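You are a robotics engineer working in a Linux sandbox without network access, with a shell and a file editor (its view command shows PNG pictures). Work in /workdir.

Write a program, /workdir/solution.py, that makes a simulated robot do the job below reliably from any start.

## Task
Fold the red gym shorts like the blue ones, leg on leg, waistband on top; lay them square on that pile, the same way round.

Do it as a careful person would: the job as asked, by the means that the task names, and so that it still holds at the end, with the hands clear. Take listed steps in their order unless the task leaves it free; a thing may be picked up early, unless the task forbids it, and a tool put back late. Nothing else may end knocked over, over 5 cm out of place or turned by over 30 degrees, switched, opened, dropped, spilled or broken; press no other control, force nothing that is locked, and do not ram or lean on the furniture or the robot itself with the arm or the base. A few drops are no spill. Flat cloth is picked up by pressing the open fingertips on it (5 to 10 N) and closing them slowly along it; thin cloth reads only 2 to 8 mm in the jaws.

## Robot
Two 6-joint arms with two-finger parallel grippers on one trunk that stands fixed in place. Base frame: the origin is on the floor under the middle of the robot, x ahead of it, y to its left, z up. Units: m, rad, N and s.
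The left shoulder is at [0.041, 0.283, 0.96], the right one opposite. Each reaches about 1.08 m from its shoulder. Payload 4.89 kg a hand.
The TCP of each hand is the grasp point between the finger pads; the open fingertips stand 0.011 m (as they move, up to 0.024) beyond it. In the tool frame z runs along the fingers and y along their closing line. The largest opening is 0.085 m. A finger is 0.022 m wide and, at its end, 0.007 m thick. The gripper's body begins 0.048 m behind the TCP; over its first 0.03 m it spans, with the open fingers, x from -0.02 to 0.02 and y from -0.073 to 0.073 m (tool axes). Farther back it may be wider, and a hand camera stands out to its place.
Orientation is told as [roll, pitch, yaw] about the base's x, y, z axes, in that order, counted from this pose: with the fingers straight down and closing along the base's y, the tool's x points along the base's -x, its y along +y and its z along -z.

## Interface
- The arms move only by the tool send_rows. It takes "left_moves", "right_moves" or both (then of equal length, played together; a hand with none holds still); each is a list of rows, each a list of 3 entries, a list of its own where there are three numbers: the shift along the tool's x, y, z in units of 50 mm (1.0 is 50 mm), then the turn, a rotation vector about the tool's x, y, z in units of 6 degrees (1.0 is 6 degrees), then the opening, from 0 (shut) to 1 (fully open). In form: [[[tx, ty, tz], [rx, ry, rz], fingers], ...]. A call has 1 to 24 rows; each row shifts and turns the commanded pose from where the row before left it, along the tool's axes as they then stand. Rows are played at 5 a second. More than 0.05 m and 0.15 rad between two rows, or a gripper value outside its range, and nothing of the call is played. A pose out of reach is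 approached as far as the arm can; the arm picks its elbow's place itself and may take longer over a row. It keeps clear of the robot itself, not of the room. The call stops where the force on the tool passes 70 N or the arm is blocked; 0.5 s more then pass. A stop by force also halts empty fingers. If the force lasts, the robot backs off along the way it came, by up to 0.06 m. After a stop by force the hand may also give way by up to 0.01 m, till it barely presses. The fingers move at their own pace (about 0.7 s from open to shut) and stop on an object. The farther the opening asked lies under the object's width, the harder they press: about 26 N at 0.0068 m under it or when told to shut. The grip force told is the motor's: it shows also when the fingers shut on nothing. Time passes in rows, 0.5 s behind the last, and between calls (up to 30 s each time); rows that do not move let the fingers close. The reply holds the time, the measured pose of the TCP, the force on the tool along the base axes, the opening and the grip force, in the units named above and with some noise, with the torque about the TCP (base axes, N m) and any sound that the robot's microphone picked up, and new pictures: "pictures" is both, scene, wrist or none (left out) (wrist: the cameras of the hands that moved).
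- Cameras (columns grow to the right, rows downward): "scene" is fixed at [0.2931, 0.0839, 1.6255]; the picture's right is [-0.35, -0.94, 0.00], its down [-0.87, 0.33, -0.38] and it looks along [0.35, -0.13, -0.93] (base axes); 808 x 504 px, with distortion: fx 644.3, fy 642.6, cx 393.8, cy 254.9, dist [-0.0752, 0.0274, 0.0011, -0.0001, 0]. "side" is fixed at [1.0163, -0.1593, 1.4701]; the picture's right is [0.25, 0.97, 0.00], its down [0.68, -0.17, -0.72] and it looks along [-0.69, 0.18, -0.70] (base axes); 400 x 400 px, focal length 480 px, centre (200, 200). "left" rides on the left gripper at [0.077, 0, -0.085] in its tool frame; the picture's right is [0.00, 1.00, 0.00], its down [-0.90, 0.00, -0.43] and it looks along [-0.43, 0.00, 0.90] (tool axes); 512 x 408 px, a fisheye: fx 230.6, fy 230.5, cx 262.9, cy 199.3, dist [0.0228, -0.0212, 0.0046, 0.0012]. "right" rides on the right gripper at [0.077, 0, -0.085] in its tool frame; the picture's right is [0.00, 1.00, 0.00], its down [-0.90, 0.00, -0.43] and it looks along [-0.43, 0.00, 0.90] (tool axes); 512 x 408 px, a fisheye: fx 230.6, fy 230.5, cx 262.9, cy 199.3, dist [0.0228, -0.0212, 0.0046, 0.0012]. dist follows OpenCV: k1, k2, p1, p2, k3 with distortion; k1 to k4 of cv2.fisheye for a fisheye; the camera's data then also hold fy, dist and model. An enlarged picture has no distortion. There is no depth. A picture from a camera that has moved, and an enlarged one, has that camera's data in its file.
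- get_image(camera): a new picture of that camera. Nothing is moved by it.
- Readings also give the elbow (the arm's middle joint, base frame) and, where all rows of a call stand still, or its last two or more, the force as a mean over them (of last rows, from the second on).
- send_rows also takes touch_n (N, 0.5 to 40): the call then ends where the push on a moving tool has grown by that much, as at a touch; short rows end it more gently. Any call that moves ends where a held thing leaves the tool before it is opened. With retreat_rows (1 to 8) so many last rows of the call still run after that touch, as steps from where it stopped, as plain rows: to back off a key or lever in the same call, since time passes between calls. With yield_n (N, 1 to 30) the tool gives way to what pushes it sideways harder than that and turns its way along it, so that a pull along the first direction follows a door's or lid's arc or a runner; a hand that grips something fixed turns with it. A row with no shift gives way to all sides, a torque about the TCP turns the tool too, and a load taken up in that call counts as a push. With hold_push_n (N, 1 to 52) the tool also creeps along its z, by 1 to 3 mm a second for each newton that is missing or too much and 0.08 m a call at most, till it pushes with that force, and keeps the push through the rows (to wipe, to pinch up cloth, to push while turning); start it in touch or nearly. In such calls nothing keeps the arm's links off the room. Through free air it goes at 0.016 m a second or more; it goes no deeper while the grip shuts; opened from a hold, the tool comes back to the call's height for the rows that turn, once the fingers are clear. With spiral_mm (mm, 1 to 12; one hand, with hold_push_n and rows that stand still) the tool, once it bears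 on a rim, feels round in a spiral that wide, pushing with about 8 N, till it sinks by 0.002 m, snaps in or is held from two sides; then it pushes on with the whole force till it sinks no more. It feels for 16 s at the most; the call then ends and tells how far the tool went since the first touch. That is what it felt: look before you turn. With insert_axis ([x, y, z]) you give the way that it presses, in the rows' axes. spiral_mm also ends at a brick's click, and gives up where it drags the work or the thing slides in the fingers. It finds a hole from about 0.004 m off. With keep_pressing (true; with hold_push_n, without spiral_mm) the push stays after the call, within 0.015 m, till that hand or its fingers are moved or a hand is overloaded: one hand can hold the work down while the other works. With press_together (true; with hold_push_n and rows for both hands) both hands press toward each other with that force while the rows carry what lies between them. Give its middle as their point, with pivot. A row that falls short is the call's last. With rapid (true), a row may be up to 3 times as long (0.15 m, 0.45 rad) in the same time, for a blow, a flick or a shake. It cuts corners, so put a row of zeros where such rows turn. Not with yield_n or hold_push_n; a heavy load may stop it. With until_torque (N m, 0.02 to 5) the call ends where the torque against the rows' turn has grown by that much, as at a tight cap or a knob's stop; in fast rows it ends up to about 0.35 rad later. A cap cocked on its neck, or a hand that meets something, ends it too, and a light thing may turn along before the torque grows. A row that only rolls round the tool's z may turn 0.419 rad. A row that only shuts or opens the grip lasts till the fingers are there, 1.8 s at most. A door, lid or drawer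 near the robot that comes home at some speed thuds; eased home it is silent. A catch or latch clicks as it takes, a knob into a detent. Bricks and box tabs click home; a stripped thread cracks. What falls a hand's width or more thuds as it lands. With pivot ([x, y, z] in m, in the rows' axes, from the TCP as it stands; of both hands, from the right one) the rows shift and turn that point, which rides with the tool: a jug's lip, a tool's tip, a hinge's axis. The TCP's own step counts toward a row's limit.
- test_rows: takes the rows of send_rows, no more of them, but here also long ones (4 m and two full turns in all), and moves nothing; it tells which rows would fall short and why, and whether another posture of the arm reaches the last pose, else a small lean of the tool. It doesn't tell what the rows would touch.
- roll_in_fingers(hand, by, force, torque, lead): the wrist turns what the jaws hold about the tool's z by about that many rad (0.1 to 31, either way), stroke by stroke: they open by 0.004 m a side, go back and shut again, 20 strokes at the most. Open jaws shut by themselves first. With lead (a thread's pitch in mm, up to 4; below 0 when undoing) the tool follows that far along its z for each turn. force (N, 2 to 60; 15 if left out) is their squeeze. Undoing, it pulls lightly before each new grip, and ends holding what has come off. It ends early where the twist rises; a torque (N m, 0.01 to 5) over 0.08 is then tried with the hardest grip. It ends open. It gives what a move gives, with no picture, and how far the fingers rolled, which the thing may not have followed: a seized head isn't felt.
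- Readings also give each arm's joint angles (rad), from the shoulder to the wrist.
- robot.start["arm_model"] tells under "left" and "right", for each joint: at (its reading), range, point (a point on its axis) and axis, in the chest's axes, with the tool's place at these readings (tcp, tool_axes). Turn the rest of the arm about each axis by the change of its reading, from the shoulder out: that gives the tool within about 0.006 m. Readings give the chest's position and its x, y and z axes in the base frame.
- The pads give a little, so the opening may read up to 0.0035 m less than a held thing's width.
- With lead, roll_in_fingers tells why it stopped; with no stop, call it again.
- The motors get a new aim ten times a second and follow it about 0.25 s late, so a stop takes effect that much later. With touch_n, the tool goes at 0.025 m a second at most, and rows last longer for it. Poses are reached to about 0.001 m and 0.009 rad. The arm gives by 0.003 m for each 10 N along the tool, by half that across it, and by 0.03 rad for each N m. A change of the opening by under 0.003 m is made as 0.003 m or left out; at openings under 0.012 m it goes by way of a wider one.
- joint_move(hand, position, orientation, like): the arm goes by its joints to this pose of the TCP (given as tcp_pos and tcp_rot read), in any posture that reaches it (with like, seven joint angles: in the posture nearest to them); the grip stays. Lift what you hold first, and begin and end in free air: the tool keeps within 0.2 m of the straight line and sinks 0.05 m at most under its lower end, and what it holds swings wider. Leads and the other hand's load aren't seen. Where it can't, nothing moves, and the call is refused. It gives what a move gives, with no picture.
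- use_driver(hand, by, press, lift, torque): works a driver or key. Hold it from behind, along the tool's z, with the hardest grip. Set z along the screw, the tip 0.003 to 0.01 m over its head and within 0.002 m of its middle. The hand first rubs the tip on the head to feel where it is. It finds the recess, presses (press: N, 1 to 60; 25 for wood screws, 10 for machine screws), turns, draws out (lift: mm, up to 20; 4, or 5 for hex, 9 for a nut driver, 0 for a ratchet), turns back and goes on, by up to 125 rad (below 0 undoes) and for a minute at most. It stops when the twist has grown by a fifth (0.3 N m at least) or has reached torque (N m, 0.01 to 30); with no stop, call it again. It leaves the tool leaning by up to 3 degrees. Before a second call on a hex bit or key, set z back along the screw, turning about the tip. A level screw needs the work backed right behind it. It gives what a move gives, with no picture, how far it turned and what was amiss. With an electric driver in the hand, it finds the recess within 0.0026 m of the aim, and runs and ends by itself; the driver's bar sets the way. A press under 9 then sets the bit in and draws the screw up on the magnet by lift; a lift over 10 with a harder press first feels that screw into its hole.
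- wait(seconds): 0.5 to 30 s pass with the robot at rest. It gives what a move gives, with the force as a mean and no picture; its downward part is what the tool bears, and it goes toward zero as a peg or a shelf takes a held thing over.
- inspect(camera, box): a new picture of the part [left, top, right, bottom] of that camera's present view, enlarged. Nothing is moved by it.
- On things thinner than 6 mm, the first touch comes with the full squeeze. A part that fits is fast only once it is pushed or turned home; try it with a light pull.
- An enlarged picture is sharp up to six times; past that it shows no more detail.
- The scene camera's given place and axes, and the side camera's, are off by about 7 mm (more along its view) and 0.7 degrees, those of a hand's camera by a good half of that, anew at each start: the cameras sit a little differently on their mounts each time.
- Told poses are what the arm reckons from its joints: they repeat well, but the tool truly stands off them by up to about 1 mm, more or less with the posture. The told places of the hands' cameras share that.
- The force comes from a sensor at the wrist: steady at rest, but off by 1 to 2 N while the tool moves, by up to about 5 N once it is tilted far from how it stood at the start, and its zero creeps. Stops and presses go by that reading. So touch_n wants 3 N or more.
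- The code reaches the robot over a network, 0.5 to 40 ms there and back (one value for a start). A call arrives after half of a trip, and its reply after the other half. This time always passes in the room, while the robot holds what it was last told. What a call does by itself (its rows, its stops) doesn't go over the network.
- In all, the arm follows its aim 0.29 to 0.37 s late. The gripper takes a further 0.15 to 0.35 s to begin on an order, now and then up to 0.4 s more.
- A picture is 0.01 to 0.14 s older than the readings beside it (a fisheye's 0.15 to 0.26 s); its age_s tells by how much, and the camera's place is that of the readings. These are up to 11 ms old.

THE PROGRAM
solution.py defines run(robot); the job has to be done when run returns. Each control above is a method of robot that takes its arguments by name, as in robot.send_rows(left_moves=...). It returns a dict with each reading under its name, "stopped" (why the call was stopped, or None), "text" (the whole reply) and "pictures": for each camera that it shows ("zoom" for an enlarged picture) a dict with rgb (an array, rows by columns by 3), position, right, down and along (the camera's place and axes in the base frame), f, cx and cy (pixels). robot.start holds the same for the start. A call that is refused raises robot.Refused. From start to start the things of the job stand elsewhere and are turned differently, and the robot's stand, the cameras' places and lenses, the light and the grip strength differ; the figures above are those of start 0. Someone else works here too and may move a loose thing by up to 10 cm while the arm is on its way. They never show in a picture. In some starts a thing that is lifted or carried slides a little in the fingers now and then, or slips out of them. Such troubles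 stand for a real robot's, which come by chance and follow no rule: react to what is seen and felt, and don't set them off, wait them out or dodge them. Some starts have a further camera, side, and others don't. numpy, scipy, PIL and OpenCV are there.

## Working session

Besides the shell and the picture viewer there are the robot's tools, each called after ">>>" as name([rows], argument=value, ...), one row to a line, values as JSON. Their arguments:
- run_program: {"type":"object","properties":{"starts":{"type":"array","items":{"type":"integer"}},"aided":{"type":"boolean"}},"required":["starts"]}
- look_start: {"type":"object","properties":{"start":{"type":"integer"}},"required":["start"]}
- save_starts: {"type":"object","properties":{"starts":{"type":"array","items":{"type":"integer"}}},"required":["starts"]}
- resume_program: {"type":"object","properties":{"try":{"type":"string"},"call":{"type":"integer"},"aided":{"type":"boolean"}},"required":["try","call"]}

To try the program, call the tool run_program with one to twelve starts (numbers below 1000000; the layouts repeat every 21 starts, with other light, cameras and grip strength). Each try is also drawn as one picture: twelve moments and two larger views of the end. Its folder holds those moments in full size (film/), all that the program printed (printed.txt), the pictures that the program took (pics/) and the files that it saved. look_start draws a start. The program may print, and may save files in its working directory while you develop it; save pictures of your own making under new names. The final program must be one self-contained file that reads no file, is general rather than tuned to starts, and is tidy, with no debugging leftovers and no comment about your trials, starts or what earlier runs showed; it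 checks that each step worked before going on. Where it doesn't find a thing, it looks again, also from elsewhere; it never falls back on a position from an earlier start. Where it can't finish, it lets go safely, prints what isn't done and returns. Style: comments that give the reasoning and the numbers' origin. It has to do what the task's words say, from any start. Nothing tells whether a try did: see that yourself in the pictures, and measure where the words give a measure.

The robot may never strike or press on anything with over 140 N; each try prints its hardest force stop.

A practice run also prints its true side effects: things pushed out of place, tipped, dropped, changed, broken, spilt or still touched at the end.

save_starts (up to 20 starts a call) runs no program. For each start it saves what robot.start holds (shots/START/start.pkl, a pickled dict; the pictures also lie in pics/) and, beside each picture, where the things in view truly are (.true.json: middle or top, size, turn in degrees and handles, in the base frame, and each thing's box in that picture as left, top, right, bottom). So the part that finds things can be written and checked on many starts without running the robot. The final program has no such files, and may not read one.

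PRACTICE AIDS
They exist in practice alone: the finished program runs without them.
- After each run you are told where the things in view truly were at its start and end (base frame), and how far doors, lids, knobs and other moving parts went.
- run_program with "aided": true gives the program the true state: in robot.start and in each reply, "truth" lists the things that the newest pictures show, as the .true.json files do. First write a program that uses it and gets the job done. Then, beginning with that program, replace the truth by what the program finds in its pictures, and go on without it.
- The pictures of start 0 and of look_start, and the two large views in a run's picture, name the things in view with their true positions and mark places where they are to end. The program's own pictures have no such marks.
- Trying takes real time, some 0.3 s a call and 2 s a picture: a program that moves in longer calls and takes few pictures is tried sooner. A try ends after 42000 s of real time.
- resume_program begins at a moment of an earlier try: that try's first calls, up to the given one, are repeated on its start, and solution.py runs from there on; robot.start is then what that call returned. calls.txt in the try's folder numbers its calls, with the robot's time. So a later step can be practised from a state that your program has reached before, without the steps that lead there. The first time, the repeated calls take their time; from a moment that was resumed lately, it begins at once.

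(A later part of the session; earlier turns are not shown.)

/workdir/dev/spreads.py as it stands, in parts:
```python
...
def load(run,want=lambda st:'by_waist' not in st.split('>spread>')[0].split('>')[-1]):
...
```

View /tmp/b.png

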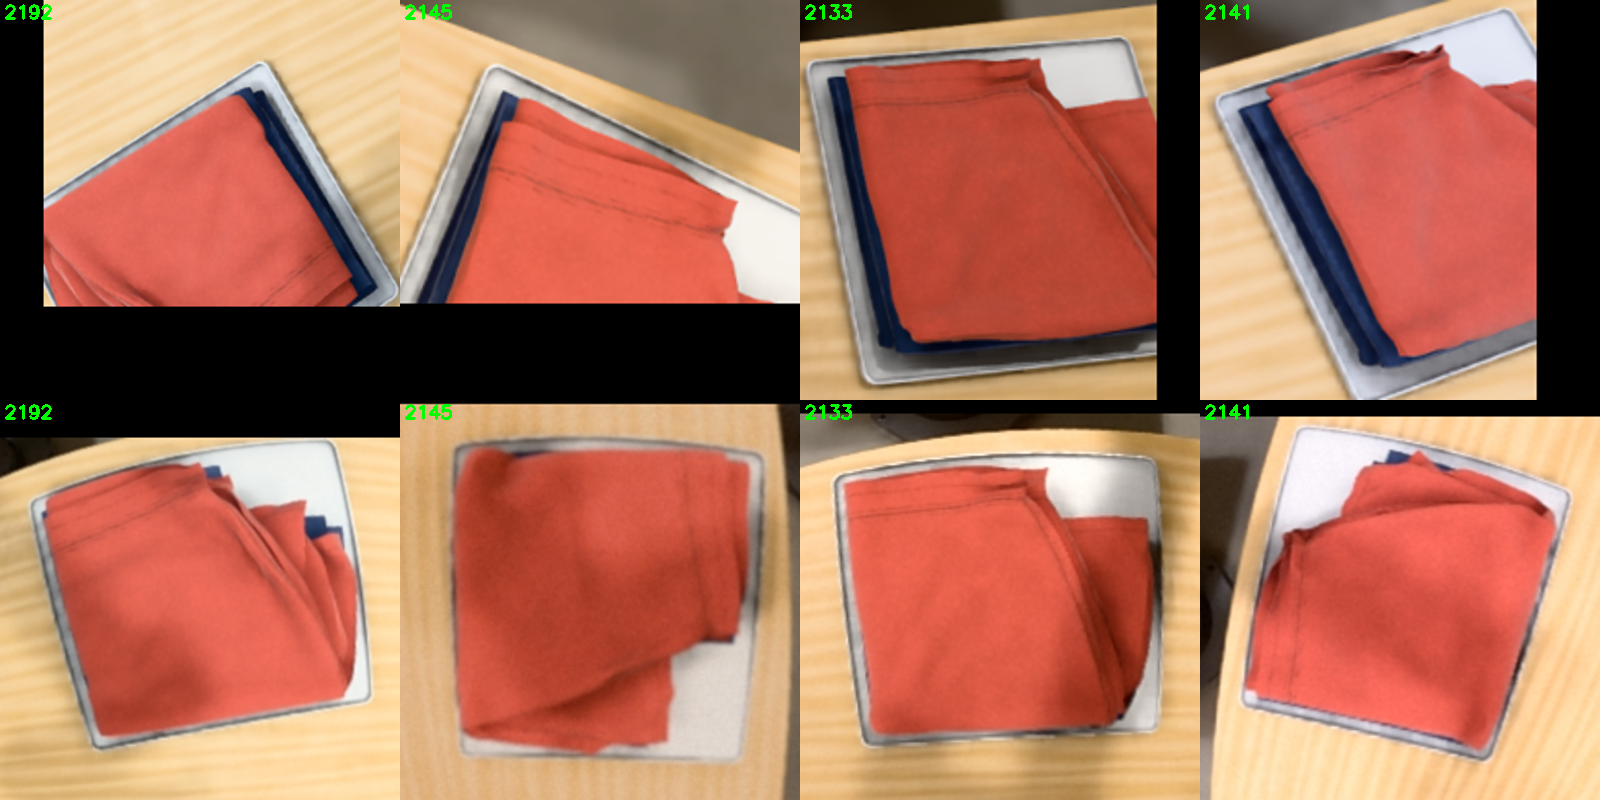

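```bash
cd /workdir && sed -n 330,860p solution.py
```

```text
        aside = (inner - wrist)[..., None, :]  # the upper arm is set off from the arm's plane as far as the wrist is
        upper = np.linspace(self.foot, elbow, 5, axis=-2)[..., 1:, :] + aside
        return np.concatenate([upper, np.linspace(elbow, wrist, 6, axis=-2), np.stack([inner, centre], -2), hand], -2)


class Body:
    """Moves the two hands through poses in the base frame and keeps the latest readings."""

    def __init__(self, robot):
        self.robot, self.reading = robot, robot.start
        self.arm = {hand: Arm(hand, robot.start) for hand in HANDS}
        self.opening = {hand: FULL_OPENING for hand in HANDS}

    def axes(self, hand):
        return Rotation.from_euler("xyz", self.reading[hand + "_tcp_rot"]).as_matrix() @ FINGERS_DOWN

    def pose(self, hand):
        axes = self.axes(hand)
        position = self.reading[hand + "_tcp_pos"] + TIP * axes[:, 2]
        pose = pose_at(position, position[2], 0.0, unit(axes[:2, 2]) * np.arccos(min(-axes[2, 2], 1.0)))
        spin = FINGERS_DOWN @ tool_axes(pose).T @ axes @ FINGERS_DOWN
        pose[3] = self.wound(hand, position, angle_of(spin[:2, 0]))
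        return pose

    def wound(self, hand, xy, yaw, period=2 * np.pi):
        """That yaw as the wrist reaches it; with a period of pi, the nearer of the jaws' two ways."""
        swivel = self.arm[hand].swivel(xy)
        return swivel + wrap(yaw - swivel, period)

    def width(self, hand):
        return self.reading[hand + "_grip_width"]

    def holds(self, hand):
        """One layer of the cloth reads 1.7 mm in the shut jaws, and empty jaws read 0."""
        return self.opening[hand] == 0 and self.width(hand) > 0.0007

    def gap(self, left, right):
        """The air between the two arms."""
        return self._gaps(self.arm["left"].balls(left), self.arm["right"].balls(right)).min((-1, -2))

    @staticmethod
    def _gaps(a, b):
        squares = (a ** 2).sum(-1)[..., :, None] + (b ** 2).sum(-1)[..., None, :] - 2 * a @ np.swapaxes(b, -1, -2)
        return np.sqrt(np.abs(squares)) - Arm.RADII - Arm.RADII[:, None]

    def parted(self, left, right):
        """Two series of poses with the hands slanted as little and as smoothly as gives them reach
        and air, and keeps their knuckles and cameras higher than their fingertips."""
        arms = [self.arm[hand] for hand in HANDS]
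        poses = np.array([arm.reaching(path) for arm, path in zip(arms, (left, right))])
        nudges = 1e-5 * np.eye(5, 4, -1).reshape(5, 2, 1, 2)

        def cost(flat):
            more = flat.reshape(2, -1, 2)
            tried = (poses + np.pad(more + nudges, [(0, 0)] * 3 + [(4, 0)])).swapaxes(0, 1).reshape(2, -1, 6)
            balls = [arm.balls(path) for arm, path in zip(arms, tried)]
            amiss = lack(self._gaps(*balls), AIR).sum((1, 2))
            for arm, path, ball in zip(arms, tried, balls):
                amiss += 5 * lack(arm.slack(path), 0) + lack(ball[:, -3:, 2] - path[:, 2:3], 0.02).sum(1)
            each = 2000 * amiss.reshape(5, -1) + ((more + nudges) ** 2).sum((1, 3))
            steps = np.diff(more, axis=1, prepend=more[:, :1], append=more[:, -1:])
            slope = ((each[1:] - each[0]) / 1e-5).reshape(2, 2, -1).swapaxes(1, 2) - 20 * np.diff(steps, axis=1)
            return each[0].sum() + 10 * (steps ** 2).sum(), slope.ravel()

        if self.gap(*poses).min() < AIR:
            more = minimize(cost, np.zeros(poses[..., 4:].size), jac=True, method="L-BFGS-B", options={"maxiter": 60}).x
            poses[..., 4:] += more.reshape(2, -1, 2)
        return {hand: arm.reaching(path) for hand, arm, path in zip(HANDS, arms, poses)}

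    def send(self, rows, **options):
        try:
            self.reading = self.robot.send_rows(**{hand + "_moves": r for hand, r in rows.items()}, **options)
        except self.robot.Refused as refusal:
            raise Setback(f"a move was refused ({refusal})") from refusal
        return self.reading["stopped"]

    def grip(self, hands, *openings, **options):
        """Set the fingers to these openings, a row for each."""
        rows = [[[0.0] * 3, [0.0] * 3, float(opening / FULL_OPENING)] for opening in openings]
        self.opening.update(dict.fromkeys(hands, openings[-1]))
        self.send(dict.fromkeys(hands, rows), **options)

    def trace(self, ways):
        """Close-set, reachable poses from where the hands are through their waypoints."""
        paths = {}
        for hand, way in ways.items():
            stops = np.vstack([self.pose(hand), way])
            legs = [np.linspace(a, b, max(40 // len(way), 10), endpoint=False) for a, b in zip(stops, stops[1:])]
            paths[hand] = self.arm[hand].reaching(np.vstack(legs + [stops[-1:]])[1:])
        if len(paths) == 2:
            paths = self.parted(**paths)
        return {hand: np.vstack([self.pose(hand), path]) for hand, path in paths.items()}

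    def move(self, ways, speed=0.22, pause=0, settle=0, **options):
        """Take the hands together through their waypoints at about that speed (m/s), easing in and
        out, with so many still rows before and after. Returns why the move was stopped, or None."""
        rapid = speed > 0.24  # plain rows: 0.05 m and 0.15 rad each, five a second
        paths = self.trace(ways)
        effort = 1e-6
        for path in paths.values():
            step = np.diff(path, axis=0)
            effort = np.maximum(effort, norm(step[:, :3]) / (speed / 5))
            effort = np.maximum(effort, (np.abs(step[:, 3]) + norm(step[:, 4:])) / (0.3 if rapid else 0.135))
        run = np.r_[0, np.cumsum(effort)]
        shares = np.r_[0.5, np.ones(max(int(np.ceil(run[-1] - 1.3)), 0)), 0.6, 0.2]
        at = np.cumsum(shares) / shares.sum() * run[-1]
        if rapid:
            options["rapid"] = True
        at = np.r_[np.zeros(1 + pause), at, np.full(settle, at[-1])]
        return self.play({hand: np.stack([np.interp(at, run, column) for column in path.T], -1)
                          for hand, path in paths.items()}, **options)

    def play(self, paths, **options):
        """One row from each pose to the next. Returns why the move was stopped, or None."""
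        rows = {}
        for hand, poses in paths.items():
            axes = tool_axes(poses)
            back = axes[:-1].transpose(0, 2, 1)
            shifts = (back @ np.diff(poses[:, :3] - TIP * axes[:, :, 2], axis=0)[..., None])[..., 0] / 0.05
            turns = Rotation.from_matrix(back @ axes[1:]).as_rotvec(degrees=True) / 6
            fingers = self.opening[hand] / FULL_OPENING
            rows[hand] = [[s.tolist(), t.tolist(), fingers] for s, t in zip(shifts.round(6), turns.round(6))]
        for first in range(0, len(shifts), 24):
            stopped = self.send({hand: r[first:first + 24] for hand, r in rows.items()}, **options)
            if stopped:
                return stopped
        return None


# ---------------------------------------------------------------- the shorts' cut

# Measured on the flat shorts. In their own frame the middle of the waist is the origin and the legs run along -x.
WAIST, HEM, LENGTH, RISE = 0.188, 0.298, 0.462, 0.283  # half widths; lengths to the hems and to the crotch
BAND = 0.04  # the waistband's stitch line runs this far from the edge, a hem's only 0.025 m
FLAP, HIP = 0.265, 0.27  # on the blue shorts: from the waist to the cross fold, and the width there
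HALF = np.array([(0, 0), (0, WAIST), (-BAND, 0.192), (-0.09, 0.22), (-0.16, 0.248), (-FLAP, HIP), (-LENGTH, HEM),
                 (-LENGTH, 0.056), (-0.305, 0.018), (-RISE, 0)])
OPEN = np.vstack([HALF, HALF[-2:0:-1] * [1, -1]])
FOLDED = np.array([(0, 0), (0, WAIST), (-BAND, 0.192), (LENGTH - 2 * FLAP, 0.208), (LENGTH - 2 * FLAP, HEM),
                   (-FLAP, HIP), (-FLAP, 0)])


class Fit:
    """A shape laid over a patch as well as it goes: its place and how far the outlines differ."""

    def __init__(self, patch, shape, guess=None):
        self.patch, self.shape = patch, shape
        self.grid = Grid((-0.25, 0), 0.6, 0.003)
        mask = self.grid.filled(shape)
        self.depth, rim, seen = self.grid.depth(mask), resampled(shape, 0.012), patch.outline[::3]

        def gaps(place):
            return np.r_[patch.inside(placed(rim, place)), self.grid.sample(self.depth, unplaced(seen, place))]

        guesses = [guess]
        if guess is None:
            middle = self.grid.points()[mask].mean(0)
            guesses = [np.r_[patch.middle - placed(middle, (0, 0, turn)), turn] for turn in np.arange(24) * np.pi / 12]
            guesses = sorted(guesses, key=lambda place: np.abs(gaps(place)).mean())[:6]
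        best = min((least_squares(gaps, place, loss="soft_l1", f_scale=0.004, x_scale=(1, 1, 4), max_nfev=25)
                    for place in guesses), key=lambda result: result.cost)
        self.place, self.mean, self.worst = best.x, np.abs(best.fun).mean(), np.abs(best.fun).max()
        self.cover = patch.area / (mask.sum() * self.grid.cell ** 2)

    def at(self, points):
        return placed(points, self.place)

    def way(self, direction):
        return placed(unit(direction), (0, 0, self.place[2]))

    def creased(self):
        """The share of the patch that lies in creases, between the stitch lines of waistband and hems."""
        x = unplaced(self.patch.creases(), self.place)[:, 0]
        return ((0.04 - LENGTH < x) & (x < -BAND - 0.03)).sum() / len(self.patch.points)

    def corner(self, point, outward):
        """The patch's own corner near that corner of the shape."""
        outline = self.patch.outline
        distance = norm(outline - self.at(point))
        near = outline[distance < distance.min() + 0.05]
        return near[np.argmax(near @ self.way(outward))]

    def edge(self, point, outward):
        """Where the patch's own edge crosses the line through that point of the shape."""
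        line = self.at(point) + np.arange(-0.06, 0.06, 0.001)[:, None] * self.way(outward)
        return line[np.argmin(np.abs(self.patch.inside(line)))]


def trailing_waist(patch, place):
    """The waist's corners in shorts that were laid down by two points (moving along the place's x),
    if these were the legs: then the crotch makes a notch in the edge between them. Else None."""
    own = unplaced(patch.outline, place)
    across = np.arange(own[:, 1].min(), own[:, 1].max(), 0.01)
    held = np.array([own[np.abs(own[:, 1] - y) < 0.01, 0].max() for y in across])
    notch = np.minimum(np.maximum.accumulate(held), np.maximum.accumulate(held[::-1])[::-1]) - held
    corners = [np.argmax(own @ (-1, 0.6 * side)) for side in (1, -1)]
    slope, width = np.abs(own[corners[0]] - own[corners[1]])
    # The notch is 0.03 to 0.08 m deep. The waist may hang in pleats, at less than half its width.
    if notch[np.abs(across) < 0.1].max(initial=0) > 0.022 and 0.13 < width < 2 * WAIST + 0.03 and slope < 0.45 * width:
        return patch.outline[corners]
    return None


# ---------------------------------------------------------------- table, eyes and fingers

PINCH_OPENING = 0.04  # gathers a pleat 20 mm high, about half the length of a finger pad
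HOVER = 0.14  # fingertips this far over the table clear the crumpled shorts (0.11 m high)
PILE_HEIGHT = 0.036  # the tray's floor and two folded shorts
ON_PILE = PILE_HEIGHT + 0.012  # where the outline of a third pair shows
TRAY = np.array([0.16, 0.175])  # half sizes: its rim stands out by 26 mm round the pile


class Bench:
    """Knows the table and the pile on it; looks at the cloth, pinches it, slides it and lets it go."""

    def __init__(self, robot):
        self.robot, self.body = robot, Body(robot)
        self.arm = self.body.arm
        self.lens = {hand: self._in_tool_frame(hand, robot.start["pictures"][hand]) for hand in HANDS}
        self.mount_error = {hand: np.zeros(3) for hand in HANDS}
        self.map = Grid((0.8, 0.0), (0.65, 1.4), 0.008)  # all that the arms can reach
        self.top = 0.0  # the table's height, once it is found
        self.table = None  # on the map: how far inside the table's edge
        self.pile = None  # the place of the top blue shorts
        self.pile_seen = False  # from near
        self.side = None  # the sign of y on which they have their side seam
        self.pushed = 0.0  # how far the robot has pushed the tray along that y

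    def _in_tool_frame(self, hand, camera):
        axes = self.body.axes(hand)
        lens = dict(camera, **{axis: camera[axis] @ axes for axis in ("right", "down", "along")})
        lens["position"] = (camera["position"] - self.body.reading[hand + "_tcp_pos"]) @ axes
        return lens

    def picture(self, hand):
        camera = self.robot.get_image(camera=hand)["pictures"][hand]
        position = camera["position"] + self.body.axes(hand) @ self.mount_error[hand]
        return dict(camera, position=position, shut=self.body.holds(hand))

    # ---- room

    def on_table(self, points):
        return self.map.sample(self.table, points)

    def tray_middle(self, pushed):
        return placed((-FLAP / 2, self.side * HEM / 2 + pushed - self.pushed), self.pile)

    def off_tray(self, points, pushed=None):
        """How far outside the tray the points lie, as it stands or once it is pushed that far."""
        middle = self.tray_middle(self.pushed if pushed is None else pushed)
        beyond = np.abs(unplaced(points, np.r_[middle, self.pile[2]])) - TRAY
        return norm(np.maximum(beyond, 0)) + np.minimum(beyond.max(-1), 0)

    def room(self, points, pushed=None):
        """How far inside the free part of the table the points lie."""
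        return np.minimum(self.on_table(points), self.off_tray(points, pushed))

    def spare(self, hand, points, height=0.0, slant=0.45):
        """Room for a hand over these points: within its reach and 0.33 m clear of the trunk's axis."""
        return np.minimum(self.arm[hand].spare(points, self.top + height, slant), points[..., 0] - 0.33)

    def duet(self, left, right, height=0.0, slant=0.45, roughly=False):
        """Room for both hands over these points at once: reach to spare and, unless roughly, air
        between the arms when the wrists lean a little, apart or toward their shoulders."""
        spots, across = {"left": left, "right": right}, unit(left - right)
        reach = np.minimum(*(self.spare(hand, spots[hand], height, slant) for hand in HANDS))
        if roughly:
            return reach
        poses = {}
        for hand, arm in self.arm.items():
            upright = np.c_[spots[hand], np.tile((self.top + height, -SIDE[hand]), (len(left), 1))]
            leans = (-0.25 * SIDE[hand] * across, 0.35 * along(arm.heading(upright)))
            poses[hand] = arm.reaching(np.vstack([np.c_[upright, lean] for lean in leans]))
        return np.minimum(reach, 2 * self.body.gap(**poses).reshape(2, -1).max(0) - AIR)

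    def share(self, one, other):
        """Which hands take two points, and with how much room."""
        pairs = np.array([one, other]), np.array([other, one])
        rooms = self.duet(*pairs, slant=0.7)
        crossed = np.abs(skew_of(dict(zip(HANDS, pairs)))) > 2.3
        best = np.argmax(rooms - crossed)
        return (HANDS, HANDS[::-1])[best], rooms[best]

    def nearest_hand(self, point):
        return min(HANDS, key=lambda hand: norm(point - self.arm[hand].foot[:2]))

    # ---- moving about

    def rest(self, hand):
        return pose_at((0.42, 0.58 * SIDE[hand]), self.arm[hand].foot[2] + 0.2, 0.0)

    def resting(self):
        """The rest poses of the hands that hold nothing."""
        return {hand: self.rest(hand) for hand in HANDS if not self.body.holds(hand)}

    def clash(self, ways):
        """Whether on these ways the arms would come too near to each other, or a slanted hand's
        knuckles or camera to the table."""
        paths = self.body.trace(ways)
        if min(self.arm[hand].balls(path[1:])[:, -3:, 2].min() for hand, path in paths.items()) < self.top + 0.027:
            return True
        left, right = (paths[hand][::2] if hand in ways else self.body.pose(hand)[None] for hand in HANDS)
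        gaps = self.body.gap(left, right)
        return gaps.min() < min(AIR / 2, gaps[0] - 0.005)

    def travel(self, goals, settle=0):
        """Bring empty hands to their goals, by way of their rest if they are in each other's way.
        Tells whether they got there."""
        ways = {hand: [goal] for hand, goal in goals.items()}
        if self.clash(ways):
            aside = {hand: [pose] for hand, pose in self.resting().items()}
            if self.clash({**aside, **ways}):
                self.body.move(aside, speed=0.45)
            else:
                ways = {**aside, **ways}
            if self.clash(ways):
                return False
        self.body.move(ways, speed=0.45, settle=settle)
        return self.arrived(goals)

    def arrived(self, goals):
        return all(norm(self.body.pose(hand)[:3] - goal[:3]) < 0.025 for hand, goal in goals.items())

    # ---- looking

    def viewpoint(self, points, hands):
        """The hand and pose that see all these points of the table from the nearest and steepest."""
        middle = (points.min(0) + points.max(0)) / 2
        spots = np.c_[points, np.full(len(points), self.top)]
        best = (np.inf, None, None)
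        for hand in hands:
            heading = self.arm[hand].heading(middle)
            back, ahead, height, turn, slant = (a.reshape(-1, 1) for a in np.meshgrid(
                (0, 0.08, 0.16, 0.26, 0.45), (-0.04, 0.02, 0.08), np.arange(0.26, 0.7, 0.06),
                np.linspace(-1.5, 1.5, 7), (0, 0.2, 0.4)))
            yaw = heading + turn
            xy = middle - back * along(heading) + ahead * along(yaw[:, 0])
            poses = np.hstack([xy, self.top + height, yaw, slant * along(heading)])
            poses = poses[(self.arm[hand].slack(poses) > 0) & (poses[:, 0] > 0.35)]
            if not len(poses):
                continue
            axes = tool_axes(poses)
            tcp = poses[:, :3] - TIP * axes[:, :, 2]
            clear = project(self.lens[hand], (spots - tcp[:, None]) @ axes)[2]
            eye = tcp + axes @ self.lens[hand]["position"] - [*middle, self.top]
            now = self.body.pose(hand)
            cost = 20 * (1 - clear.mean(1)) + eye[:, 2] + norm(eye[:, :2]) / eye[:, 2]
            cost += 0.1 * norm(poses[:, :3] - now[:3]) + 0.02 * np.abs(poses[:, 3] - now[3])
            other = self.body.pose(OTHER[hand]) if self.body.holds(OTHER[hand]) else self.rest(OTHER[hand])
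            cost += 200 * np.maximum(AIR + 0.03 - self.body.gap(**{hand: poses, OTHER[hand]: other}), 0)
            if cost.min() < best[0]:
                best = (cost.min(), hand, poses[np.argmin(cost)])
        return best[1:]

    def view(self, points, margin, height=0.004):
        """A top view, by an empty hand's camera, of these points and a margin round them."""
        ring = (np.reshape(points, (-1, 1, 2)) + margin * along(np.arange(8) * np.pi / 4)).reshape(-1, 2)
        ring = resampled(cv2.convexHull(ring.astype(np.float32))[:, 0].astype(float), 0.05)
        empty = self.resting()
        hand, pose = self.viewpoint(ring, empty)
        if hand is None:
            raise Setback("no hand's camera can get to that part of the table")
        self.body.opening.update(dict.fromkeys(empty, FULL_OPENING))
        # Two still rows and the call's own 0.5 s cover the arm's lag (0.37 s) and the picture's age (0.26 s).
        self.travel({**empty, hand: pose}, settle=2)
        grid = Grid((ring.min(0) + ring.max(0)) / 2, np.ptp(ring, axis=0) / 2 + 0.15, 0.002)
        return TopView(self.picture(hand), grid, self.top + height)

    def find(self, colour, points, margin=0.05, height=0.004):
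        """The patch of that colour expected round these points; looks again until it is seen whole."""
        for _ in range(4):
            view = self.view(points, margin, height)
            patch = Patch(view, colour(view) & (self.on_table(view.grid.points()) > -0.06))
            if patch.area > 0.015 and patch.whole:
                break
            points, margin = (patch.outline, 0.1) if patch.area > 0.015 else (points, margin + 0.2)
        if patch.area < 0.015:  # a third of what the shorts cover in a tight heap
            raise Failed(f"the {colour.__name__} shorts are not to be seen on the table")
        return patch

    def calibrate(self, hand, target):
        """Find how far a hand's camera is off. It looks at the shorts twice from one spot, turned half
        round: its error turns with it, whatever the shape of what it sees."""
        arm, grid = self.arm[hand], Grid(target, 0.35, 0.002)
        eye = target + min(arm.spare(target, self.top + 0.36, 0.0) - 0.08, 0) * along(arm.heading(target))
        self.body.opening[hand] = FULL_OPENING
        for _ in range(3):
            views, turns = [], []
            for yaw in arm.heading(eye) + np.array([-0.5, 0.5]) * np.pi:
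                pose = pose_at(eye + self.lens[hand]["position"][0] * along(yaw), self.top + 0.36, yaw)
                if not self.travel({**self.resting(), hand: pose}, settle=2):
                    return
                views.append(TopView(self.picture(hand), grid, self.top + 0.02))
                turns.append(self.body.axes(hand)[:2, :2])
            both = grid.depth(views[0].clear & views[1].clear)
            first, second = (Patch(view, view.red()) for view in views)
            rim = first.outline[grid.sample(both, first.outline) > 0.03] if min(first.area, second.area) > 0.005 else []
            if len(rim) < 60:
                return
            fit = least_squares(lambda shift: second.inside(rim + shift), (0.001, 0.001), loss="soft_l1", f_scale=0.002)
            self.mount_error[hand][:2] += np.linalg.solve(turns[0] - turns[1], fit.x)
            if norm(fit.x) < 0.004:  # repeated until the two views agree, in case the shorts were moved meanwhile
                return

    def survey(self):
        """Find the table, its height, the pile and the red shorts; returns the shorts' patch."""
        for ahead, aside, slant in ((0.56, 0.3, 0.2), (0.75, 0.35, 0.4), (0.5, 0.6, 0.1)):
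            height = self.arm["left"].foot[2] + 0.35  # as high as upright fingers get
            self.body.move({hand: [pose_at((ahead, aside * SIDE[hand]), height, 0.0, (slant, 0.0))]
                            for hand in HANDS}, speed=0.45, settle=2)
            cameras = [self.picture(hand) for hand in HANDS]
            views = [TopView(camera, self.map, height - 0.55) for camera in cameras]
            heaps = [Patch(view, view.red()) for view in views]
            if min(heap.area for heap in heaps) > 0.015:
                break
        else:
            raise Failed("the red shorts are not to be seen")
        # The two sight lines to the heap cross a little above the table; a touch then gives its height.
        rays = [np.r_[heap.middle, view.height] - view.eye for heap, view in zip(heaps, views)]
        lengths = np.linalg.lstsq(np.stack([rays[0], -rays[1]], 1), views[1].eye - views[0].eye, rcond=None)[0]
        self.top = (views[0].eye + lengths[0] * rays[0])[2] - 0.02
        self.feel_table(self.chart(cameras))
        return self.chart(cameras)

    def chart(self, cameras):
        """Map the table top and the pile on it; returns the red patch."""
        views = [TopView(camera, self.map, self.top) for camera in cameras]
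        seen = views[0].clear | views[1].clear

        def agreed(masks):
            """What both cameras put at the same place lies at the table's height."""
            return seen & np.all([mask | ~view.clear for mask, view in zip(masks, views)], 0)

        heap = Patch(views[0], agreed([view.red() for view in views]))
        tops = []
        for view in views:
            beside = view.clear & ~view.red() & (heap.depth < -0.02) & (heap.depth > -0.1)
            hue, light = view.yellowness(), view.rgb[..., 0]
            wood = (hue > 0.6 * np.median(hue[beside])) & (light > 0.6 * np.median(light[beside]))
            tops.append(wood | view.red())
        wood = Patch(views[0], ndimage.binary_opening(agreed(tops), iterations=3))
        self.table = self.map.depth(self.map.filled(cv2.convexHull(wood.outline.astype(np.float32))[:, 0]))
        pile = Patch(views[0], agreed([view.blue() for view in views]) & (self.table > -0.1))
        if pile.area < 0.015:
            pile = self.find(TopView.blue, wood.outline)
        self.fit_pile(pile)
        return heap

    def fit_pile(self, patch):
        fits = {side: Fit(patch, FOLDED * [1, side]) for side in (1, -1)}
        self.side = min(fits, key=lambda side: fits[side].mean)
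        self.pile = fits[self.side].place

    def look_at_pile(self):
        """Measure the pile's place anew, unless the red shorts hide part of it."""
        patch = self.find(TopView.blue, placed(FOLDED * [1, self.side], self.pile), 0.06, PILE_HEIGHT)
        if not self.pile_seen or (patch.view.red() & (patch.depth > -0.008)).sum() < 30:
            self.fit_pile(patch)
            self.pile_seen = True

    def feel_table(self, heap):
        hand, points = self.nearest_hand(heap.middle), self.map.points()
        clearance = np.minimum.reduce([self.room(points), -heap.depth, self.spare(hand, points, slant=0.0) + 0.05])
        spot = points.reshape(-1, 2)[np.argmax(np.minimum(clearance, 0.12) - 0.05 * norm(points - heap.middle))]
        yaw = self.arm[hand].heading(spot)
        self.body.opening[hand] = PINCH_OPENING
        self.travel({hand: pose_at(spot, self.top + HOVER, yaw)})
        self.body.move({hand: [pose_at(spot, self.top + 0.04, yaw)]})
        if not self.body.move({hand: [pose_at(spot, self.top - 0.07, yaw)]}, touch_n=5):
            raise Failed("the table is not where it was seen")
        self.top = self.body.pose(hand)[2] + shorter(PINCH_OPENING)
        self.lift([hand])

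    # ---- touching

    def push_plan(self, start, end):
        """The hand, its opening and its poses (before the rim, at the end, drawn back) that slide the
        tray's middle from start to end. Both open fingertips push, so that it goes straight; where the
        hand has to tilt so that one would miss the 12 mm rim, they are shut and the camera is turned up."""
        way, rim = unit(end - start), unit(left_of(end - start))
        points = start + (np.r_[-0.035, norm(end - start) - [0, 0.02]] - TRAY[1] - 0.011)[:, None] * way  # half a finger
        hand = max(HANDS, key=lambda hand: self.spare(hand, points).min())
        arm, short = self.arm[hand], -self.spare(hand, points, slant=0.0).min()
        nearer = np.clip(short, 0, 0.02) * np.sign(rim @ (arm.foot[:2] - start)) * rim
        yaw = self.body.wound(hand, points[0], angle_of(way), np.pi)
        poses = np.array([pose_at(point + nearer, self.top + 0.004 - shorter(FULL_OPENING), yaw) for point in points])
        for _ in range(8):  # a slant about the closing line adds reach and keeps the fingertips level
            outward = np.sign((poses[:, :2] - arm.foot[:2]) @ way)[:, None] * way
            poses += (arm.slack(poses) < 0)[:, None] * np.c_[np.tile((0, 0, 0.0005, 0), (3, 1)), 0.05 * outward]
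        if arm.slack(poses).min() > -0.012:
            return hand, FULL_OPENING, poses
        yaw = self.body.wound(hand, points[0], arm.heading(points[0]) + np.pi)
        return hand, 0.0, arm.reaching([pose_at(point, self.top + 0.009, yaw) for point in points])

    def can_push(self, start, end):
        """Pushed at one point, the tray swerves more and more, so that will do only for a short way."""
        _, opening, poses = self.push_plan(start, end)
        return opening > 0 or (norm(end - start) < 0.11 and norm(poses[:, 4:]).max() < 0.8)

    def push_tray(self, pushed):
        """Slide the tray sideways until it is that far from where it stood."""
        body, start, end = self.body, self.tray_middle(self.pushed), self.tray_middle(pushed)
        hand, opening, (first, last, clear) = self.push_plan(start, end)
        body.opening[hand] = opening
        stopped = (not self.travel({hand: raised(first, HOVER)})
                   or body.move({hand: [raised(first, PILE_HEIGHT + 0.01)]})
                   or body.move({hand: [first]}, touch_n=12))
        if not stopped:
            stopped = body.move({hand: [last, clear]}, speed=0.12)
            self.pile, self.pushed = self.pile + np.r_[end - start, 0], pushed
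        self.lift([hand])
        if stopped:
            raise Setback("the tray could not be pushed")

    def stance(self, points, closing, turn=None):
        """Poses with both fingertips on the table at these points, closing as nearly along these
        angles as reach and the other arm allow. The tips stay level only if a hand slants about its
        closing line. Each wrist keeps room to roll by its turn afterwards."""
        body, choices, costs = self.body, {}, {}
        for hand, point in points.items():
            skew, slant = (a.ravel() for a in np.meshgrid(np.linspace(-1.5, 1.5, 31), np.linspace(-0.6, 0.8, 29)))
            lead = turn[hand] / 2 if turn else 0.0
            yaw = body.wound(hand, point, closing[hand] + np.pi / 2 + skew + lead, np.pi) - lead
            z = self.top + 0.011 * np.abs(np.sin(slant))  # a slanted finger stands on its edge
            choices[hand] = np.c_[np.tile(point, (len(z), 1)), z, yaw, slant[:, None] * along(yaw)]
            costs[hand] = 2 * skew ** 2 + slant ** 2 + 1e5 * lack(self.arm[hand].slack(choices[hand]), 0.005)
            costs[hand] += np.abs(yaw - self.arm[hand].swivel(point)) > 2.8
        poses = {hand: body.pose(hand) for hand in HANDS if body.holds(hand)}
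        for weight in (0, 30, 100, 300, 1000, 10000):  # rising, so that both hands give way alike
            for hand in points:
                cost = costs[hand]
```

```bash
cd /workdir && sed -n 860,1122p solution.py
```

```text
                cost = costs[hand]
                if weight and len(poses) == 2 and body.gap(**poses) < AIR:
                    cost = cost + weight * lack(body.gap(**{**poses, hand: choices[hand]}), AIR + 0.005)
                    poses[hand] = choices[hand][np.argmin(cost)]
                poses.setdefault(hand, choices[hand][np.argmin(cost)])
        return {hand: poses[hand] for hand in points}

    def pinch(self, poses, opening, force=7, layers=1, pace=0.01):
        """Press the open fingertips on the cloth and shut them by that much a row. A hand that got
        fewer than so many layers (of 1.3 mm at the least) lets go again. Tells whether all hold it."""
        body = self.body
        body.opening.update(dict.fromkeys(poses, opening))
        if not self.travel({**self.resting(), **{hand: raised(pose, HOVER) for hand, pose in poses.items()}}):
            return False
        by_tray = [hand for hand, pose in poses.items() if self.off_tray(pose[:2]) < opening / 2 + 0.01]
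        down = {hand: [raised(pose, PILE_HEIGHT + 0.02 if hand in by_tray else 0.008)] for hand, pose in poses.items()}
        if not body.move(down, speed=0.18):
            for hand in by_tray:
                body.move({hand: [poses[hand]]}, touch_n=4)
            body.grip(poses, *[opening] * 3, *np.arange(opening, 0.015, -pace), 0.0, hold_push_n=force)
        missed = [hand for hand in poses if not body.holds(hand) or body.width(hand) < 0.0013 * layers]
        if missed:
            self.let_go(missed)
        return not missed

    def rub(self, paths, force):
        """Draw both hands' fingertips over the table along these poses, pressing with that force. The
        fingers stay apart, lest they catch the cloth. Tells whether the arms could do it."""
        body = self.body
        paths = body.parted(**{hand: raised(np.array(path), 0.008) for hand, path in paths.items()})
        body.opening.update(dict.fromkeys(HANDS, 0.025))
        if not self.travel({hand: raised(path[0], HOVER) for hand, path in paths.items()}) or self.clash(paths):
            return False
        stopped = (body.move({hand: path[:1] for hand, path in paths.items()}, speed=0.18)
                   or body.move({hand: path[1:] for hand, path in paths.items()}, speed=0.11, pause=3, hold_push_n=force))
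        self.lift(HANDS)
        return not stopped

    def lift(self, hands):
        """Raise empty hands clear of the cloth: first along their fingers, which would else turn up
        what still lies on them. Leaving the cloth may end the call, so there is a second go."""
        for _ in range(2):
            ways = {}
            for hand in hands:
                pose = self.body.pose(hand)
                pose[:3] -= 0.05 * finger_axis(1.2 * pose[4:])
                ways[hand] = [pose, raised(pose, max(self.top + HOVER - pose[2], 0.005))]
            if not self.body.move(ways):
                return

    def let_go(self, hands, opening=PINCH_OPENING):
        self.body.grip(hands, opening)
        self.lift(hands)


# ---------------------------------------------------------------- where to work

HANG = 0.72  # the longest way through the cloth, corner to corner
DRAG = 0.03  # cloth is laid down this far short of its place and drawn on, which pulls it straight
# Lowered plumb, cloth buckles and tucks its lower edge in. So it is swung out first, as one spreads a
# tablecloth: the back stroke takes 0.4 s, near half the hanging shorts' period, and they land slanting.
SWING, SWING_SPEED, SWING_END = 0.27, 0.65, -0.41
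UPSIDE_DOWN = np.array([(0, 0.3), (0, -0.3), (-0.43, -0.2), (-0.43, 0.2)])  # the shorts as laid by their hems
# The side seam bulges. Held at these two points, only 12 mm of it lie beyond the line between the hands.
SEAM_GRIPS = np.array([(-0.085, 0.217), (-0.41, 0.29)])
CROSS_GRIPS = np.array([(-FLAP, 0.02), (-FLAP, HIP - 0.02)])  # the ends of the cross fold
TAUT = 0.004  # the hands part by this much on lifting that fold, so that it does not sag
PULLS = (0.0, 0.08, 0.16, 0.24)  # how far the shorts may be drawn aside by that seam before it is folded over
SLIDE_GRIPS = np.array([(-0.11, 0.11), (-0.36, 0.16)])  # the middles of the halved shorts' upper and lower part


class Planner:
    """Chooses places on the table where the cloth has room and both hands can do the next steps."""

    def __init__(self, bench):
        self.bench = bench

    def places(self, step, turns):
        points = self.bench.map.points()[::step, ::step].reshape(-1, 2)
        near = np.minimum(*(self.bench.spare(hand, points) for hand in HANDS)) > -0.3
        points = points[near & (self.bench.on_table(points) > 0.01)]
        return np.c_[np.repeat(points, turns, 0), np.tile(np.arange(turns) * 2 * np.pi / turns, len(points))]

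    def grip_costs(self, places, stops, roughly=False):
        """The cost of taking two points of the cloth through stops of (points, height, slant): with
        the left hand at the first point, and with the right hand there."""
        costs = np.zeros((2, len(places)))
        for points, height, slant in stops:
            one, other = placed(points[0], places), placed(points[1], places)
            room = np.array([self.bench.duet(*pair, height, slant, roughly) for pair in ((one, other), (other, one))])
            costs += lack(room, 0.06) + 10 * lack(room, 0.01)
        return costs

    def lying_cost(self, shape, places, pushed=None):
        room = self.bench.room(placed(np.vstack([shape, resampled(shape, 0.1)]), places), pushed).min(1)
        return lack(room, 0.07) + 10 * lack(room, 0.025)

    @staticmethod
    def best(places, cost):
        """The place of least cost; a rough cost first sorts out the hopeless ones."""
        places = places[np.argsort(cost(places, True))[:1500]]
        costs = cost(places, False)
        return places[np.argmin(costs)], costs.min()

    def trail(self, holder, taker, length):
        """Where one hand draws the hanging cloth out (from the origin along x), for the taker to reach its tail."""
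        bench, places = self.bench, self.places(3, 36)
        tail, end = places[:, :2], placed((length, 0), places)
        cost = lack(bench.room(placed([(0, 0), (0.15, 0), (0.3, 0)], places)), 0.2).sum(1)
        cost += lack(bench.room(end), 0.18 if taker == holder else 0.1)
        cost += 20 * (lack(bench.spare(holder, tail, HANG, 1.0), 0.03) + lack(bench.spare(holder, end, 0.3), 0.03))
        cost += 5 * lack(bench.spare(taker, placed([(0, 0), (0.15, 0)], places)), 0.13).sum(1)
        cost += 0.001 * norm(tail - bench.body.pose(holder)[:2])
        cost += sum(lack(SIDE[holder] * point[:, 1], -0.15) for point in (tail, end))  # clear of the resting arm
        if taker != holder:
            cost += 0.1 * lack(SIDE[holder] * np.sin(places[:, 2]), 0.5)
        return places[np.argmin(cost)]

    def spread(self, span, shape, later, pushed=None):
        """Where two hands that far apart lay the cloth down (moving along x, up to the origin), the
        sign of y on which the left hand is, and the cost."""
        ends = np.array([(0, span / 2), (0, -span / 2)])
        stops = [(ends + [SWING_END, 0], LENGTH + 0.05, 0.9), (ends - [0.15, 0], 0.12, 0.7), (ends, 0, 0.55)]

        def cost(places, roughly):
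            landing = self.bench.off_tray(placed([(-LENGTH - 0.08, y) for y in (-0.25, 0, 0.25)], places), pushed)
            return (self.lying_cost(shape, places, pushed) + lack(landing.min(1), 0.0)
                    + self.grip_costs(places, stops, roughly).min(0) + later(places, roughly))

        place, least = self.best(self.places(3, 48), cost)
        return place, (1, -1)[np.argmin(self.grip_costs(place[None], stops))], least

    def by_corners(self, pushed=None):
        def later(places, roughly):
            return self.grip_costs(places, [([(-0.38, WAIST), (-0.38, -WAIST)], 0, 0.0)], roughly).min(0)

        return self.spread(0.58, UPSIDE_DOWN, later, pushed)

    def by_waist(self, pushed=None):
        def later(places, roughly):
            askew = np.abs(wrap(places[:, 2] - self.bench.pile[2]))
            return self.fold_costs(places, pushed, roughly).min((0, 1)) + 0.1 * lack(2.0, askew)

        return self.spread(2 * WAIST - 0.03, OPEN, later, pushed)

    def fold_costs(self, places, pushed=None, roughly=False):
        """The cost of folding the shorts leg on leg at these places, for each of PULLS and either
        order of the hands."""
        mirror, lay_at, costs = [1, self.bench.side], self.tray_for_laying(0.0), []
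        seam = SEAM_GRIPS * mirror * [1, -1]
        first = self.grip_costs(places, [(seam, 0, 0.45)], roughly)
        for pull in PULLS:
            pulled = np.c_[placed((0, -pull * self.bench.side), places), places[:, 2]]
            stops = [(seam, 0, 0.65), (seam * [1, 0], 0.25, 0.8), ((SEAM_GRIPS - [0, 0.04]) * mirror, 0, 0.5)]
            # What is amiss for the last step costs no more than sliding the halved shorts does.
            last = np.minimum(self.cross_cost(pulled, lay_at, lay_at, roughly), 0.003)
            lying = self.lying_cost(HALF * mirror, pulled, pushed)
            costs.append(first + self.grip_costs(pulled, stops, roughly) + 0.3 * lying + last + 0.01 * pull)
        return np.array(costs)

    @cached_property
    def tray_stops(self):
        """How far the tray may be pushed either way: on the table, and with a hand still able to get behind it."""
        bench, stops = self.bench, [0.0]
        for pushed in np.outer(np.arange(2, 50, 2) / 100, (1, -1)).ravel():
            home, there = bench.tray_middle(0.0), bench.tray_middle(pushed)
            corners = placed([(x, np.sign(pushed) * TRAY[1]) for x in (-0.11, 0.11)], np.r_[there, bench.pile[2]])
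            if bench.on_table(corners).min() > 0 and bench.can_push(home, there) and bench.can_push(there, home):
                stops.append(pushed)
        return np.array(stops)

    def tray_aside(self, cloth):
        """Where the tray stands while the shorts are opened: where it is, unless that cramps the work."""
        bench, later = self.bench, self.bench.tray_middle(self.tray_for_laying(0.0) + 0.001)
        stops = [at for at in self.tray_stops
                 if at == 0 or (abs(at) < 0.33 and bench.can_push(bench.tray_middle(at), later))]
        far = max(stops, key=lambda pushed: bench.off_tray(cloth.middle, pushed))
        costs = {at: self.by_waist(at)[2] + 0.5 * self.by_corners(at)[2] + 0.002 * (at != 0) + 0.005 * abs(at)
                 for at in {0.0, far / 2, far}}
        return min(costs, key=costs.get)

    def cross_hands(self):
        """The hands for the cross fold's ends at the crotch and at the side seam, as the pile lies."""
        crotch, seam = placed(CROSS_GRIPS * [1, self.bench.side], self.bench.pile)
        return HANDS if abs(skew_of({"left": crotch, "right": seam}) - angle_of(crotch)) < np.pi / 2 else HANDS[::-1]

    def tray_for_laying(self, wish, slant=0.7):
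        """The tray's stop nearest to the wish at which both hands reach over the pile."""
        bench, stops = self.bench, self.tray_stops
        piles = bench.pile + np.outer(stops - bench.pushed, np.r_[left_of(along(bench.pile[2])), 0])
        cost = 0.001 * np.abs(stops - wish)
        for hand, grip in zip(self.cross_hands(), CROSS_GRIPS * [1, bench.side]):
            for back, *pose in ((0.02, 0.05, slant), (FLAP + DRAG, FLAP + 0.07, 1.0)):
                cost += lack(bench.spare(hand, placed(grip + [back, 0], piles), *pose), 0.005)
        return stops[np.argmin(cost)]

    def cross_cost(self, places, pushed, lay_at, roughly):
        """The cost of taking the halved shorts up at these places, the tray being pushed on to lay_at first."""
        mirror = [1, self.bench.side]
        grips = self.grip_costs(places, [(CROSS_GRIPS * mirror, 0, 0.3)], roughly)[HANDS.index(self.cross_hands()[0])]
        return grips + np.maximum(*(self.lying_cost(HALF * mirror, places, stop) for stop in (pushed, lay_at)))

    def way_is_free(self, cloth, pushed, nudge=0.01):
        """Whether the tray can go there without more than nudging the shorts; if they lie on it, they go along."""
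        bench = self.bench
        gaps = [bench.off_tray(cloth.outline, stop).min() for stop in np.linspace(bench.pushed, pushed, 10)]
        return bench.off_tray(cloth.middle) < 0 or min(gaps) >= min(gaps[0], -nudge)

    def for_laying(self, cloth, now):
        """Where to slide the halved shorts (None: they can stay) and where to push the tray."""
        bench, grips, plans = self.bench, SLIDE_GRIPS * [1, self.bench.side], []
        easy, strained = self.tray_for_laying(0.0), self.tray_for_laying(0.0, 0.95)
        stops = {strained: 0.1 * abs(easy - strained), easy: 0.0, self.tray_for_laying(bench.pushed): 0.0}
        for lay_at in stops:
            def cost(places, roughly):
                slide = sum(self.grip_costs(at, [(grips, 0, 0.6)], roughly) for at in (now[None], places)).min(0)
                way = norm(placed(grips, places) - placed(grips, now)).mean(1)
                return self.cross_cost(places, bench.pushed, lay_at, roughly) + slide + 0.005 + 0.02 * way

            if self.way_is_free(cloth, lay_at):
                plans.append((None, self.cross_cost(now[None], bench.pushed, lay_at, False)[0], lay_at))
            plans.append((*self.best(self.places(3, 48), cost), lay_at))
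        place, _, lay_at = min(plans, key=lambda plan: plan[1] + stops[plan[2]] + 0.003 * (plan[2] != 0))
        return place, lay_at


# ---------------------------------------------------------------- the job

ROUND = 400  # seconds from a heap to the pile, with some steps done twice
PATIENCE = 5 * ROUND  # after that long the shorts are not shaken out anew


class Job:
    """Opens the shorts out, folds them leg on leg, then folds them across in the air and lays them
    on the pile. Each step is chosen from what the last one left on the table."""

    def __init__(self, robot):
        self.bench = Bench(robot)
        self.body, self.planner = self.bench.body, Planner(self.bench)
        self.cloth = None  # the red patch as last seen
        self.state = "heap"  # or what the last step made of it: "spread", "open", "halved", "done"
        self.place = None  # where that step left it
        self.aside = 0.0  # how far the tray is to be pushed while the shorts are opened
        self.setbacks = 0  # in a row
        self.count = Counter()  # how often a step has been done

    def do(self):
        heap = self.bench.survey()
        for hand in HANDS:
            self.bench.calibrate(hand, heap.middle)
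        self.bench.look_at_pile()
        self.aside = self.planner.tray_aside(self.look(heap.outline))
        while self.state != "done":
            if self.body.reading["t"] > PATIENCE + ROUND * (self.state != "heap"):
                raise Failed("the shorts would not come out neatly folded")
            try:
                self.step()
                self.setbacks = 0
            except Setback as setback:
                print(f"Going back a step: {setback}.")
                self.setbacks += 1
                if self.setbacks > 1:
                    self.state = "heap"
```

```bash
cd /workdir && f=$(find shots pics -name "*scene.true.json" | head -1); echo $f; python -c "
import json,sys
for t in (lambda j: j if isinstance(j,list) else j.get('things',j))(json.load(open('$f'))): print(str(t)[:900])
" | head -12; cat buildr.sh; echo; cat dev/rec.py; echo ------; cat dev/res.py; echo -----; tail -n 14 runs/029_start2192/calls.txt | cut -c1-200; grep -n "# DEV" src/*.py | cut -c1-220
```

```text
shots/3/pics/000_scene.true.json
{'name': 'red gym shorts', 'centre': [0.744, -0.1, 0.782], 'corners': [[0.815, -0.201, 0.787], [0.833, 0.001, 0.752], [0.655, -0.002, 0.758], [0.659, -0.196, 0.755]], 'top_z': 0.863, 'own_corners': [[0.779, -0.126, 0.751], [0.824, -0.01, 0.751], [0.729, 0.037, 0.756], [0.651, -0.067, 0.752]], 'lies_open': 0.19, 'neck': [0.751, -0.02, 0.751], 'box': [284, 323, 467, 499]}
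{'name': 'folded blue shorts', 'centre': [0.726, 0.395, 0.778], 'size': [0.317, 0.278, 0.016], 'yaw': 82.0, 'tilt': 0, 'foot_top_z': [0.77, 0.786], 'box': [509, 130, 757, 338]}
{'name': 'folded blue shorts', 'centre': [0.736, 0.392, 0.762], 'size': [0.317, 0.278, 0.016], 'yaw': 80.0, 'tilt': 0, 'foot_top_z': [0.751, 0.772], 'box': [505, 149, 595, 336]}
{'name': 'linen tray', 'centre': [0.723, 0.392, 0.756], 'size': [0.35, 0.32, 0.012], 'yaw': 81.0, 'tilt': 0, 'foot_top_z': [0.75, 0.762], 'box': [490, 88, 782, 361]}
#!/bin/sh
cat src/a_base.py src/b2_pattern.py src/b_bench.py src/c_open.py dev/rec.py dev/res.py dev/$1.py > solution.py



# ======== dev recorder (not part of the final program)
import os, pickle, sys, time, traceback
class Rec:
    def __init__(s, robot):
        s.r=robot; s.start=robot.start; s.Refused=robot.Refused; s.n=0; s.t0=time.time(); s.T=None; s.all={}
        os.makedirs('my',exist_ok=True); s.note(robot.start)
        pickle.dump(robot.start,open('my/start.pkl','wb'))
    def note(s,o):
        for t in o.get('truth',[]) or []:
            if t['name'].startswith('red'): s.T=t
    def __getattr__(s,name):
        def f(**k):
            s.n+=1
            o=getattr(s.r,name)(**k); s.note(o)
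            st='>'.join(x.name for x in traceback.extract_stack()[:-1] if x.filename.endswith('solution.py') and x.name not in('run','send','move','main','<listcomp>'))
            opt={a:b for a,b in k.items() if not a.endswith('_moves')}
            if name=='send_rows':
                hs=[h for h in HANDS if h+'_moves' in k]
                print(f"#{s.n} t={o['t']} w={time.time()-s.t0:.0f} {st} n={len(k[hs[0]+'_moves'])} {opt or ''}",*[f"{h[0]}{np.round(o[h+'_tcp_pos'],3).tolist()} F{o[h+'_contact_force']} M{o.get(h+'_moment')} w{o[h+'_grip_width']}" for h in hs],('STOP '+o['stopped'][:110]) if o['stopped'] else '')
                extra=[l for l in o['text'].split('\n') if not l.startswith(('t:','left_','right_','chest','left joints','right joints','stopped'))]
                if extra: print('    EXTRA',extra)
            else: print(f"#{s.n} {name} {st} {opt}")
            if o.get('pictures'):
                pickle.dump(dict(pictures=o['pictures'],truth=o.get('truth'),stack=st),open(f'my/{s.n:03d}.pkl','wb'))
            if name=='send_rows' and o.get('truth') and s.T: print('    TRUE',s.T['own_corners'],s.T['neck'],s.T['lies_open'],s.T['top_z'])
            sys.stdout.flush()
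            return o
        return f
def run(robot):
    keep=sys.stdout; sys.stdout=open('log.txt','w')
    try: main(Rec(robot))
    except Exception: traceback.print_exc(file=sys.stdout); print('CRASH',traceback.format_exc()[-300:],file=keep)
    finally: sys.stdout.flush(); sys.stdout=keep
START=int(os.getcwd().split('start')[-1].split('_')[0]) if 'start' in os.getcwd() else 0
------

def resumed(robot,folder,call,held=HANDS):
    """A Job as it stood after that call of an earlier run."""
    now=robot.start;d=f'/workdir/runs/{folder}'
    robot.start=pickle.load(open(d+'/my/start.pkl','rb'));j=Job(robot);j.body.reading=now
    B=pickle.load(open(d+'/my/bench.pkl','rb'));b=j.bench
    b.mount_error,b.top,b.table,b.side,b.pile_seen=B['mount'],B['top'],B['table'],-1,True
    piles=[]
    for l in open(d+'/log.txt'):
        if l.startswith('#') and int(l[1:].split()[0])>call: break
        if l.startswith('spread plan'): j.place=np.array(l.split('[')[1].split(']')[0].split(),float)
        if l.startswith('pile'): piles.append(np.array(l.split('[')[1].split(']')[0].split(),float))
    b.pile=piles[-1];j.aside=b.pushed=unplaced(piles[-1][:2],piles[1])[1]
    for h in held: j.body.opening[h]=0.0
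    return j
def true_pts(robot,place):
    v=np.array(robot.T['own_corners']+[robot.T['neck']]);return np.c_[unplaced(v[:,:2],place),v[:,2]-0.75]
cm=lambda a:(np.array(a)*100).round().astype(int).tolist()
-----
183 493.6 s send_rows
184 493.6 s get_image
185 496.3 s send_rows
186 496.3 s get_image
187 499.6 s send_rows
188 501.5 s send_rows
189 507.9 s send_rows
190 512.8 s send_rows
191 516.1 s send_rows
192 518.6 s send_rows
193 520.3 s send_rows
194 524.2 s send_rows
195 524.3 s get_image
196 526.2 s send_rows
src/b_bench.py:200:            print("calibrate", hand, fit.x, np.abs(fit.fun).mean(), len(rim))  # DEV
src/b_bench.py:253:        print("pile", self.side, self.pile.round(3), [round(f.mean, 4) for f in fits.values()])  # DEV
src/c_open.py:78:        print("spread plan", place.round(3), round(least, 4), "room", self.bench.room(placed(shape, place), pushed).min().round(3))  # DEV
src/c_open.py:171:        print("lay plans", [(p if p is None else p.round(2), float(round(c, 4)), float(a)) for p, c, a in plans])  # DEV
src/c_open.py:206:                print("STEP", self.state, self.body.reading["t"])  # DEV
src/c_open.py:223:        print("seen", fit.place.round(3), np.round([fit.cover, fit.mean, fit.worst], 3))  # DEV
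src/c_open.py:241:        print("waist", turned_in.round(3))  # DEV
src/c_open.py:288:            P = self.body.trace(ways); print("CLASH", [x.name for x in __import__("traceback").extract_stack()[-4:]], *[p[::6].round(2) for p in P.values()], len(P) == 2 and self.body.gap(**P)[::6].roun
src/c_open.py:333:        print("span", self.span().round(3))  # DEV
src/c_open.py:478:        print("fold", hands, pull, slant, starts.round(2).tolist(), (unplaced(ends, place) * mirror - SEAM_GRIPS + [0, 0.02]).round(3).tolist())  # DEV
src/c_open.py:482:        print("seen half", half.place.round(3), np.round([half.cover, half.mean, half.worst, half.creased()], 3))  # DEV
src/c_open.py:516:        print("lower", place.round(3), np.round(across, 3), round(up, 3), len(rim))  # DEV
src/c_open.py:533:        print("slid", half.place.round(3), np.round([half.cover, half.mean, half.worst], 3))  # DEV
src/c_open.py:606:        print("RES beyond fold,crotch,waist,seam", (beyond + 0.006).round(3), "turn", round(fit.place[2] - bench.pile[2], 3), np.round([fit.cover, fit.mean, fit.worst, fit.creased()], 3), self.pile_show
```

>>> save_starts(starts=[2192,2145,2133,2141,2194])

```text
shots/2192: start.pkl, pics/000_scene.true.json, pics/000_right.true.json, pics/000_left.true.json, pics/000_side.true.json
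shots/2145: start.pkl, pics/000_scene.true.json, pics/000_right.true.json, pics/000_left.true.json, pics/000_side.true.json
shots/2133: start.pkl, pics/000_scene.true.json, pics/000_right.true.json, pics/000_left.true.json, pics/000_side.true.json
shots/2141: start.pkl, pics/000_scene.true.json, pics/000_right.true.json, pics/000_left.true.json, pics/000_side.true.json
shots/2194: start.pkl, pics/000_scene.true.json, pics/000_right.true.json, pics/000_left.true.json, pics/000_side.true.json
```

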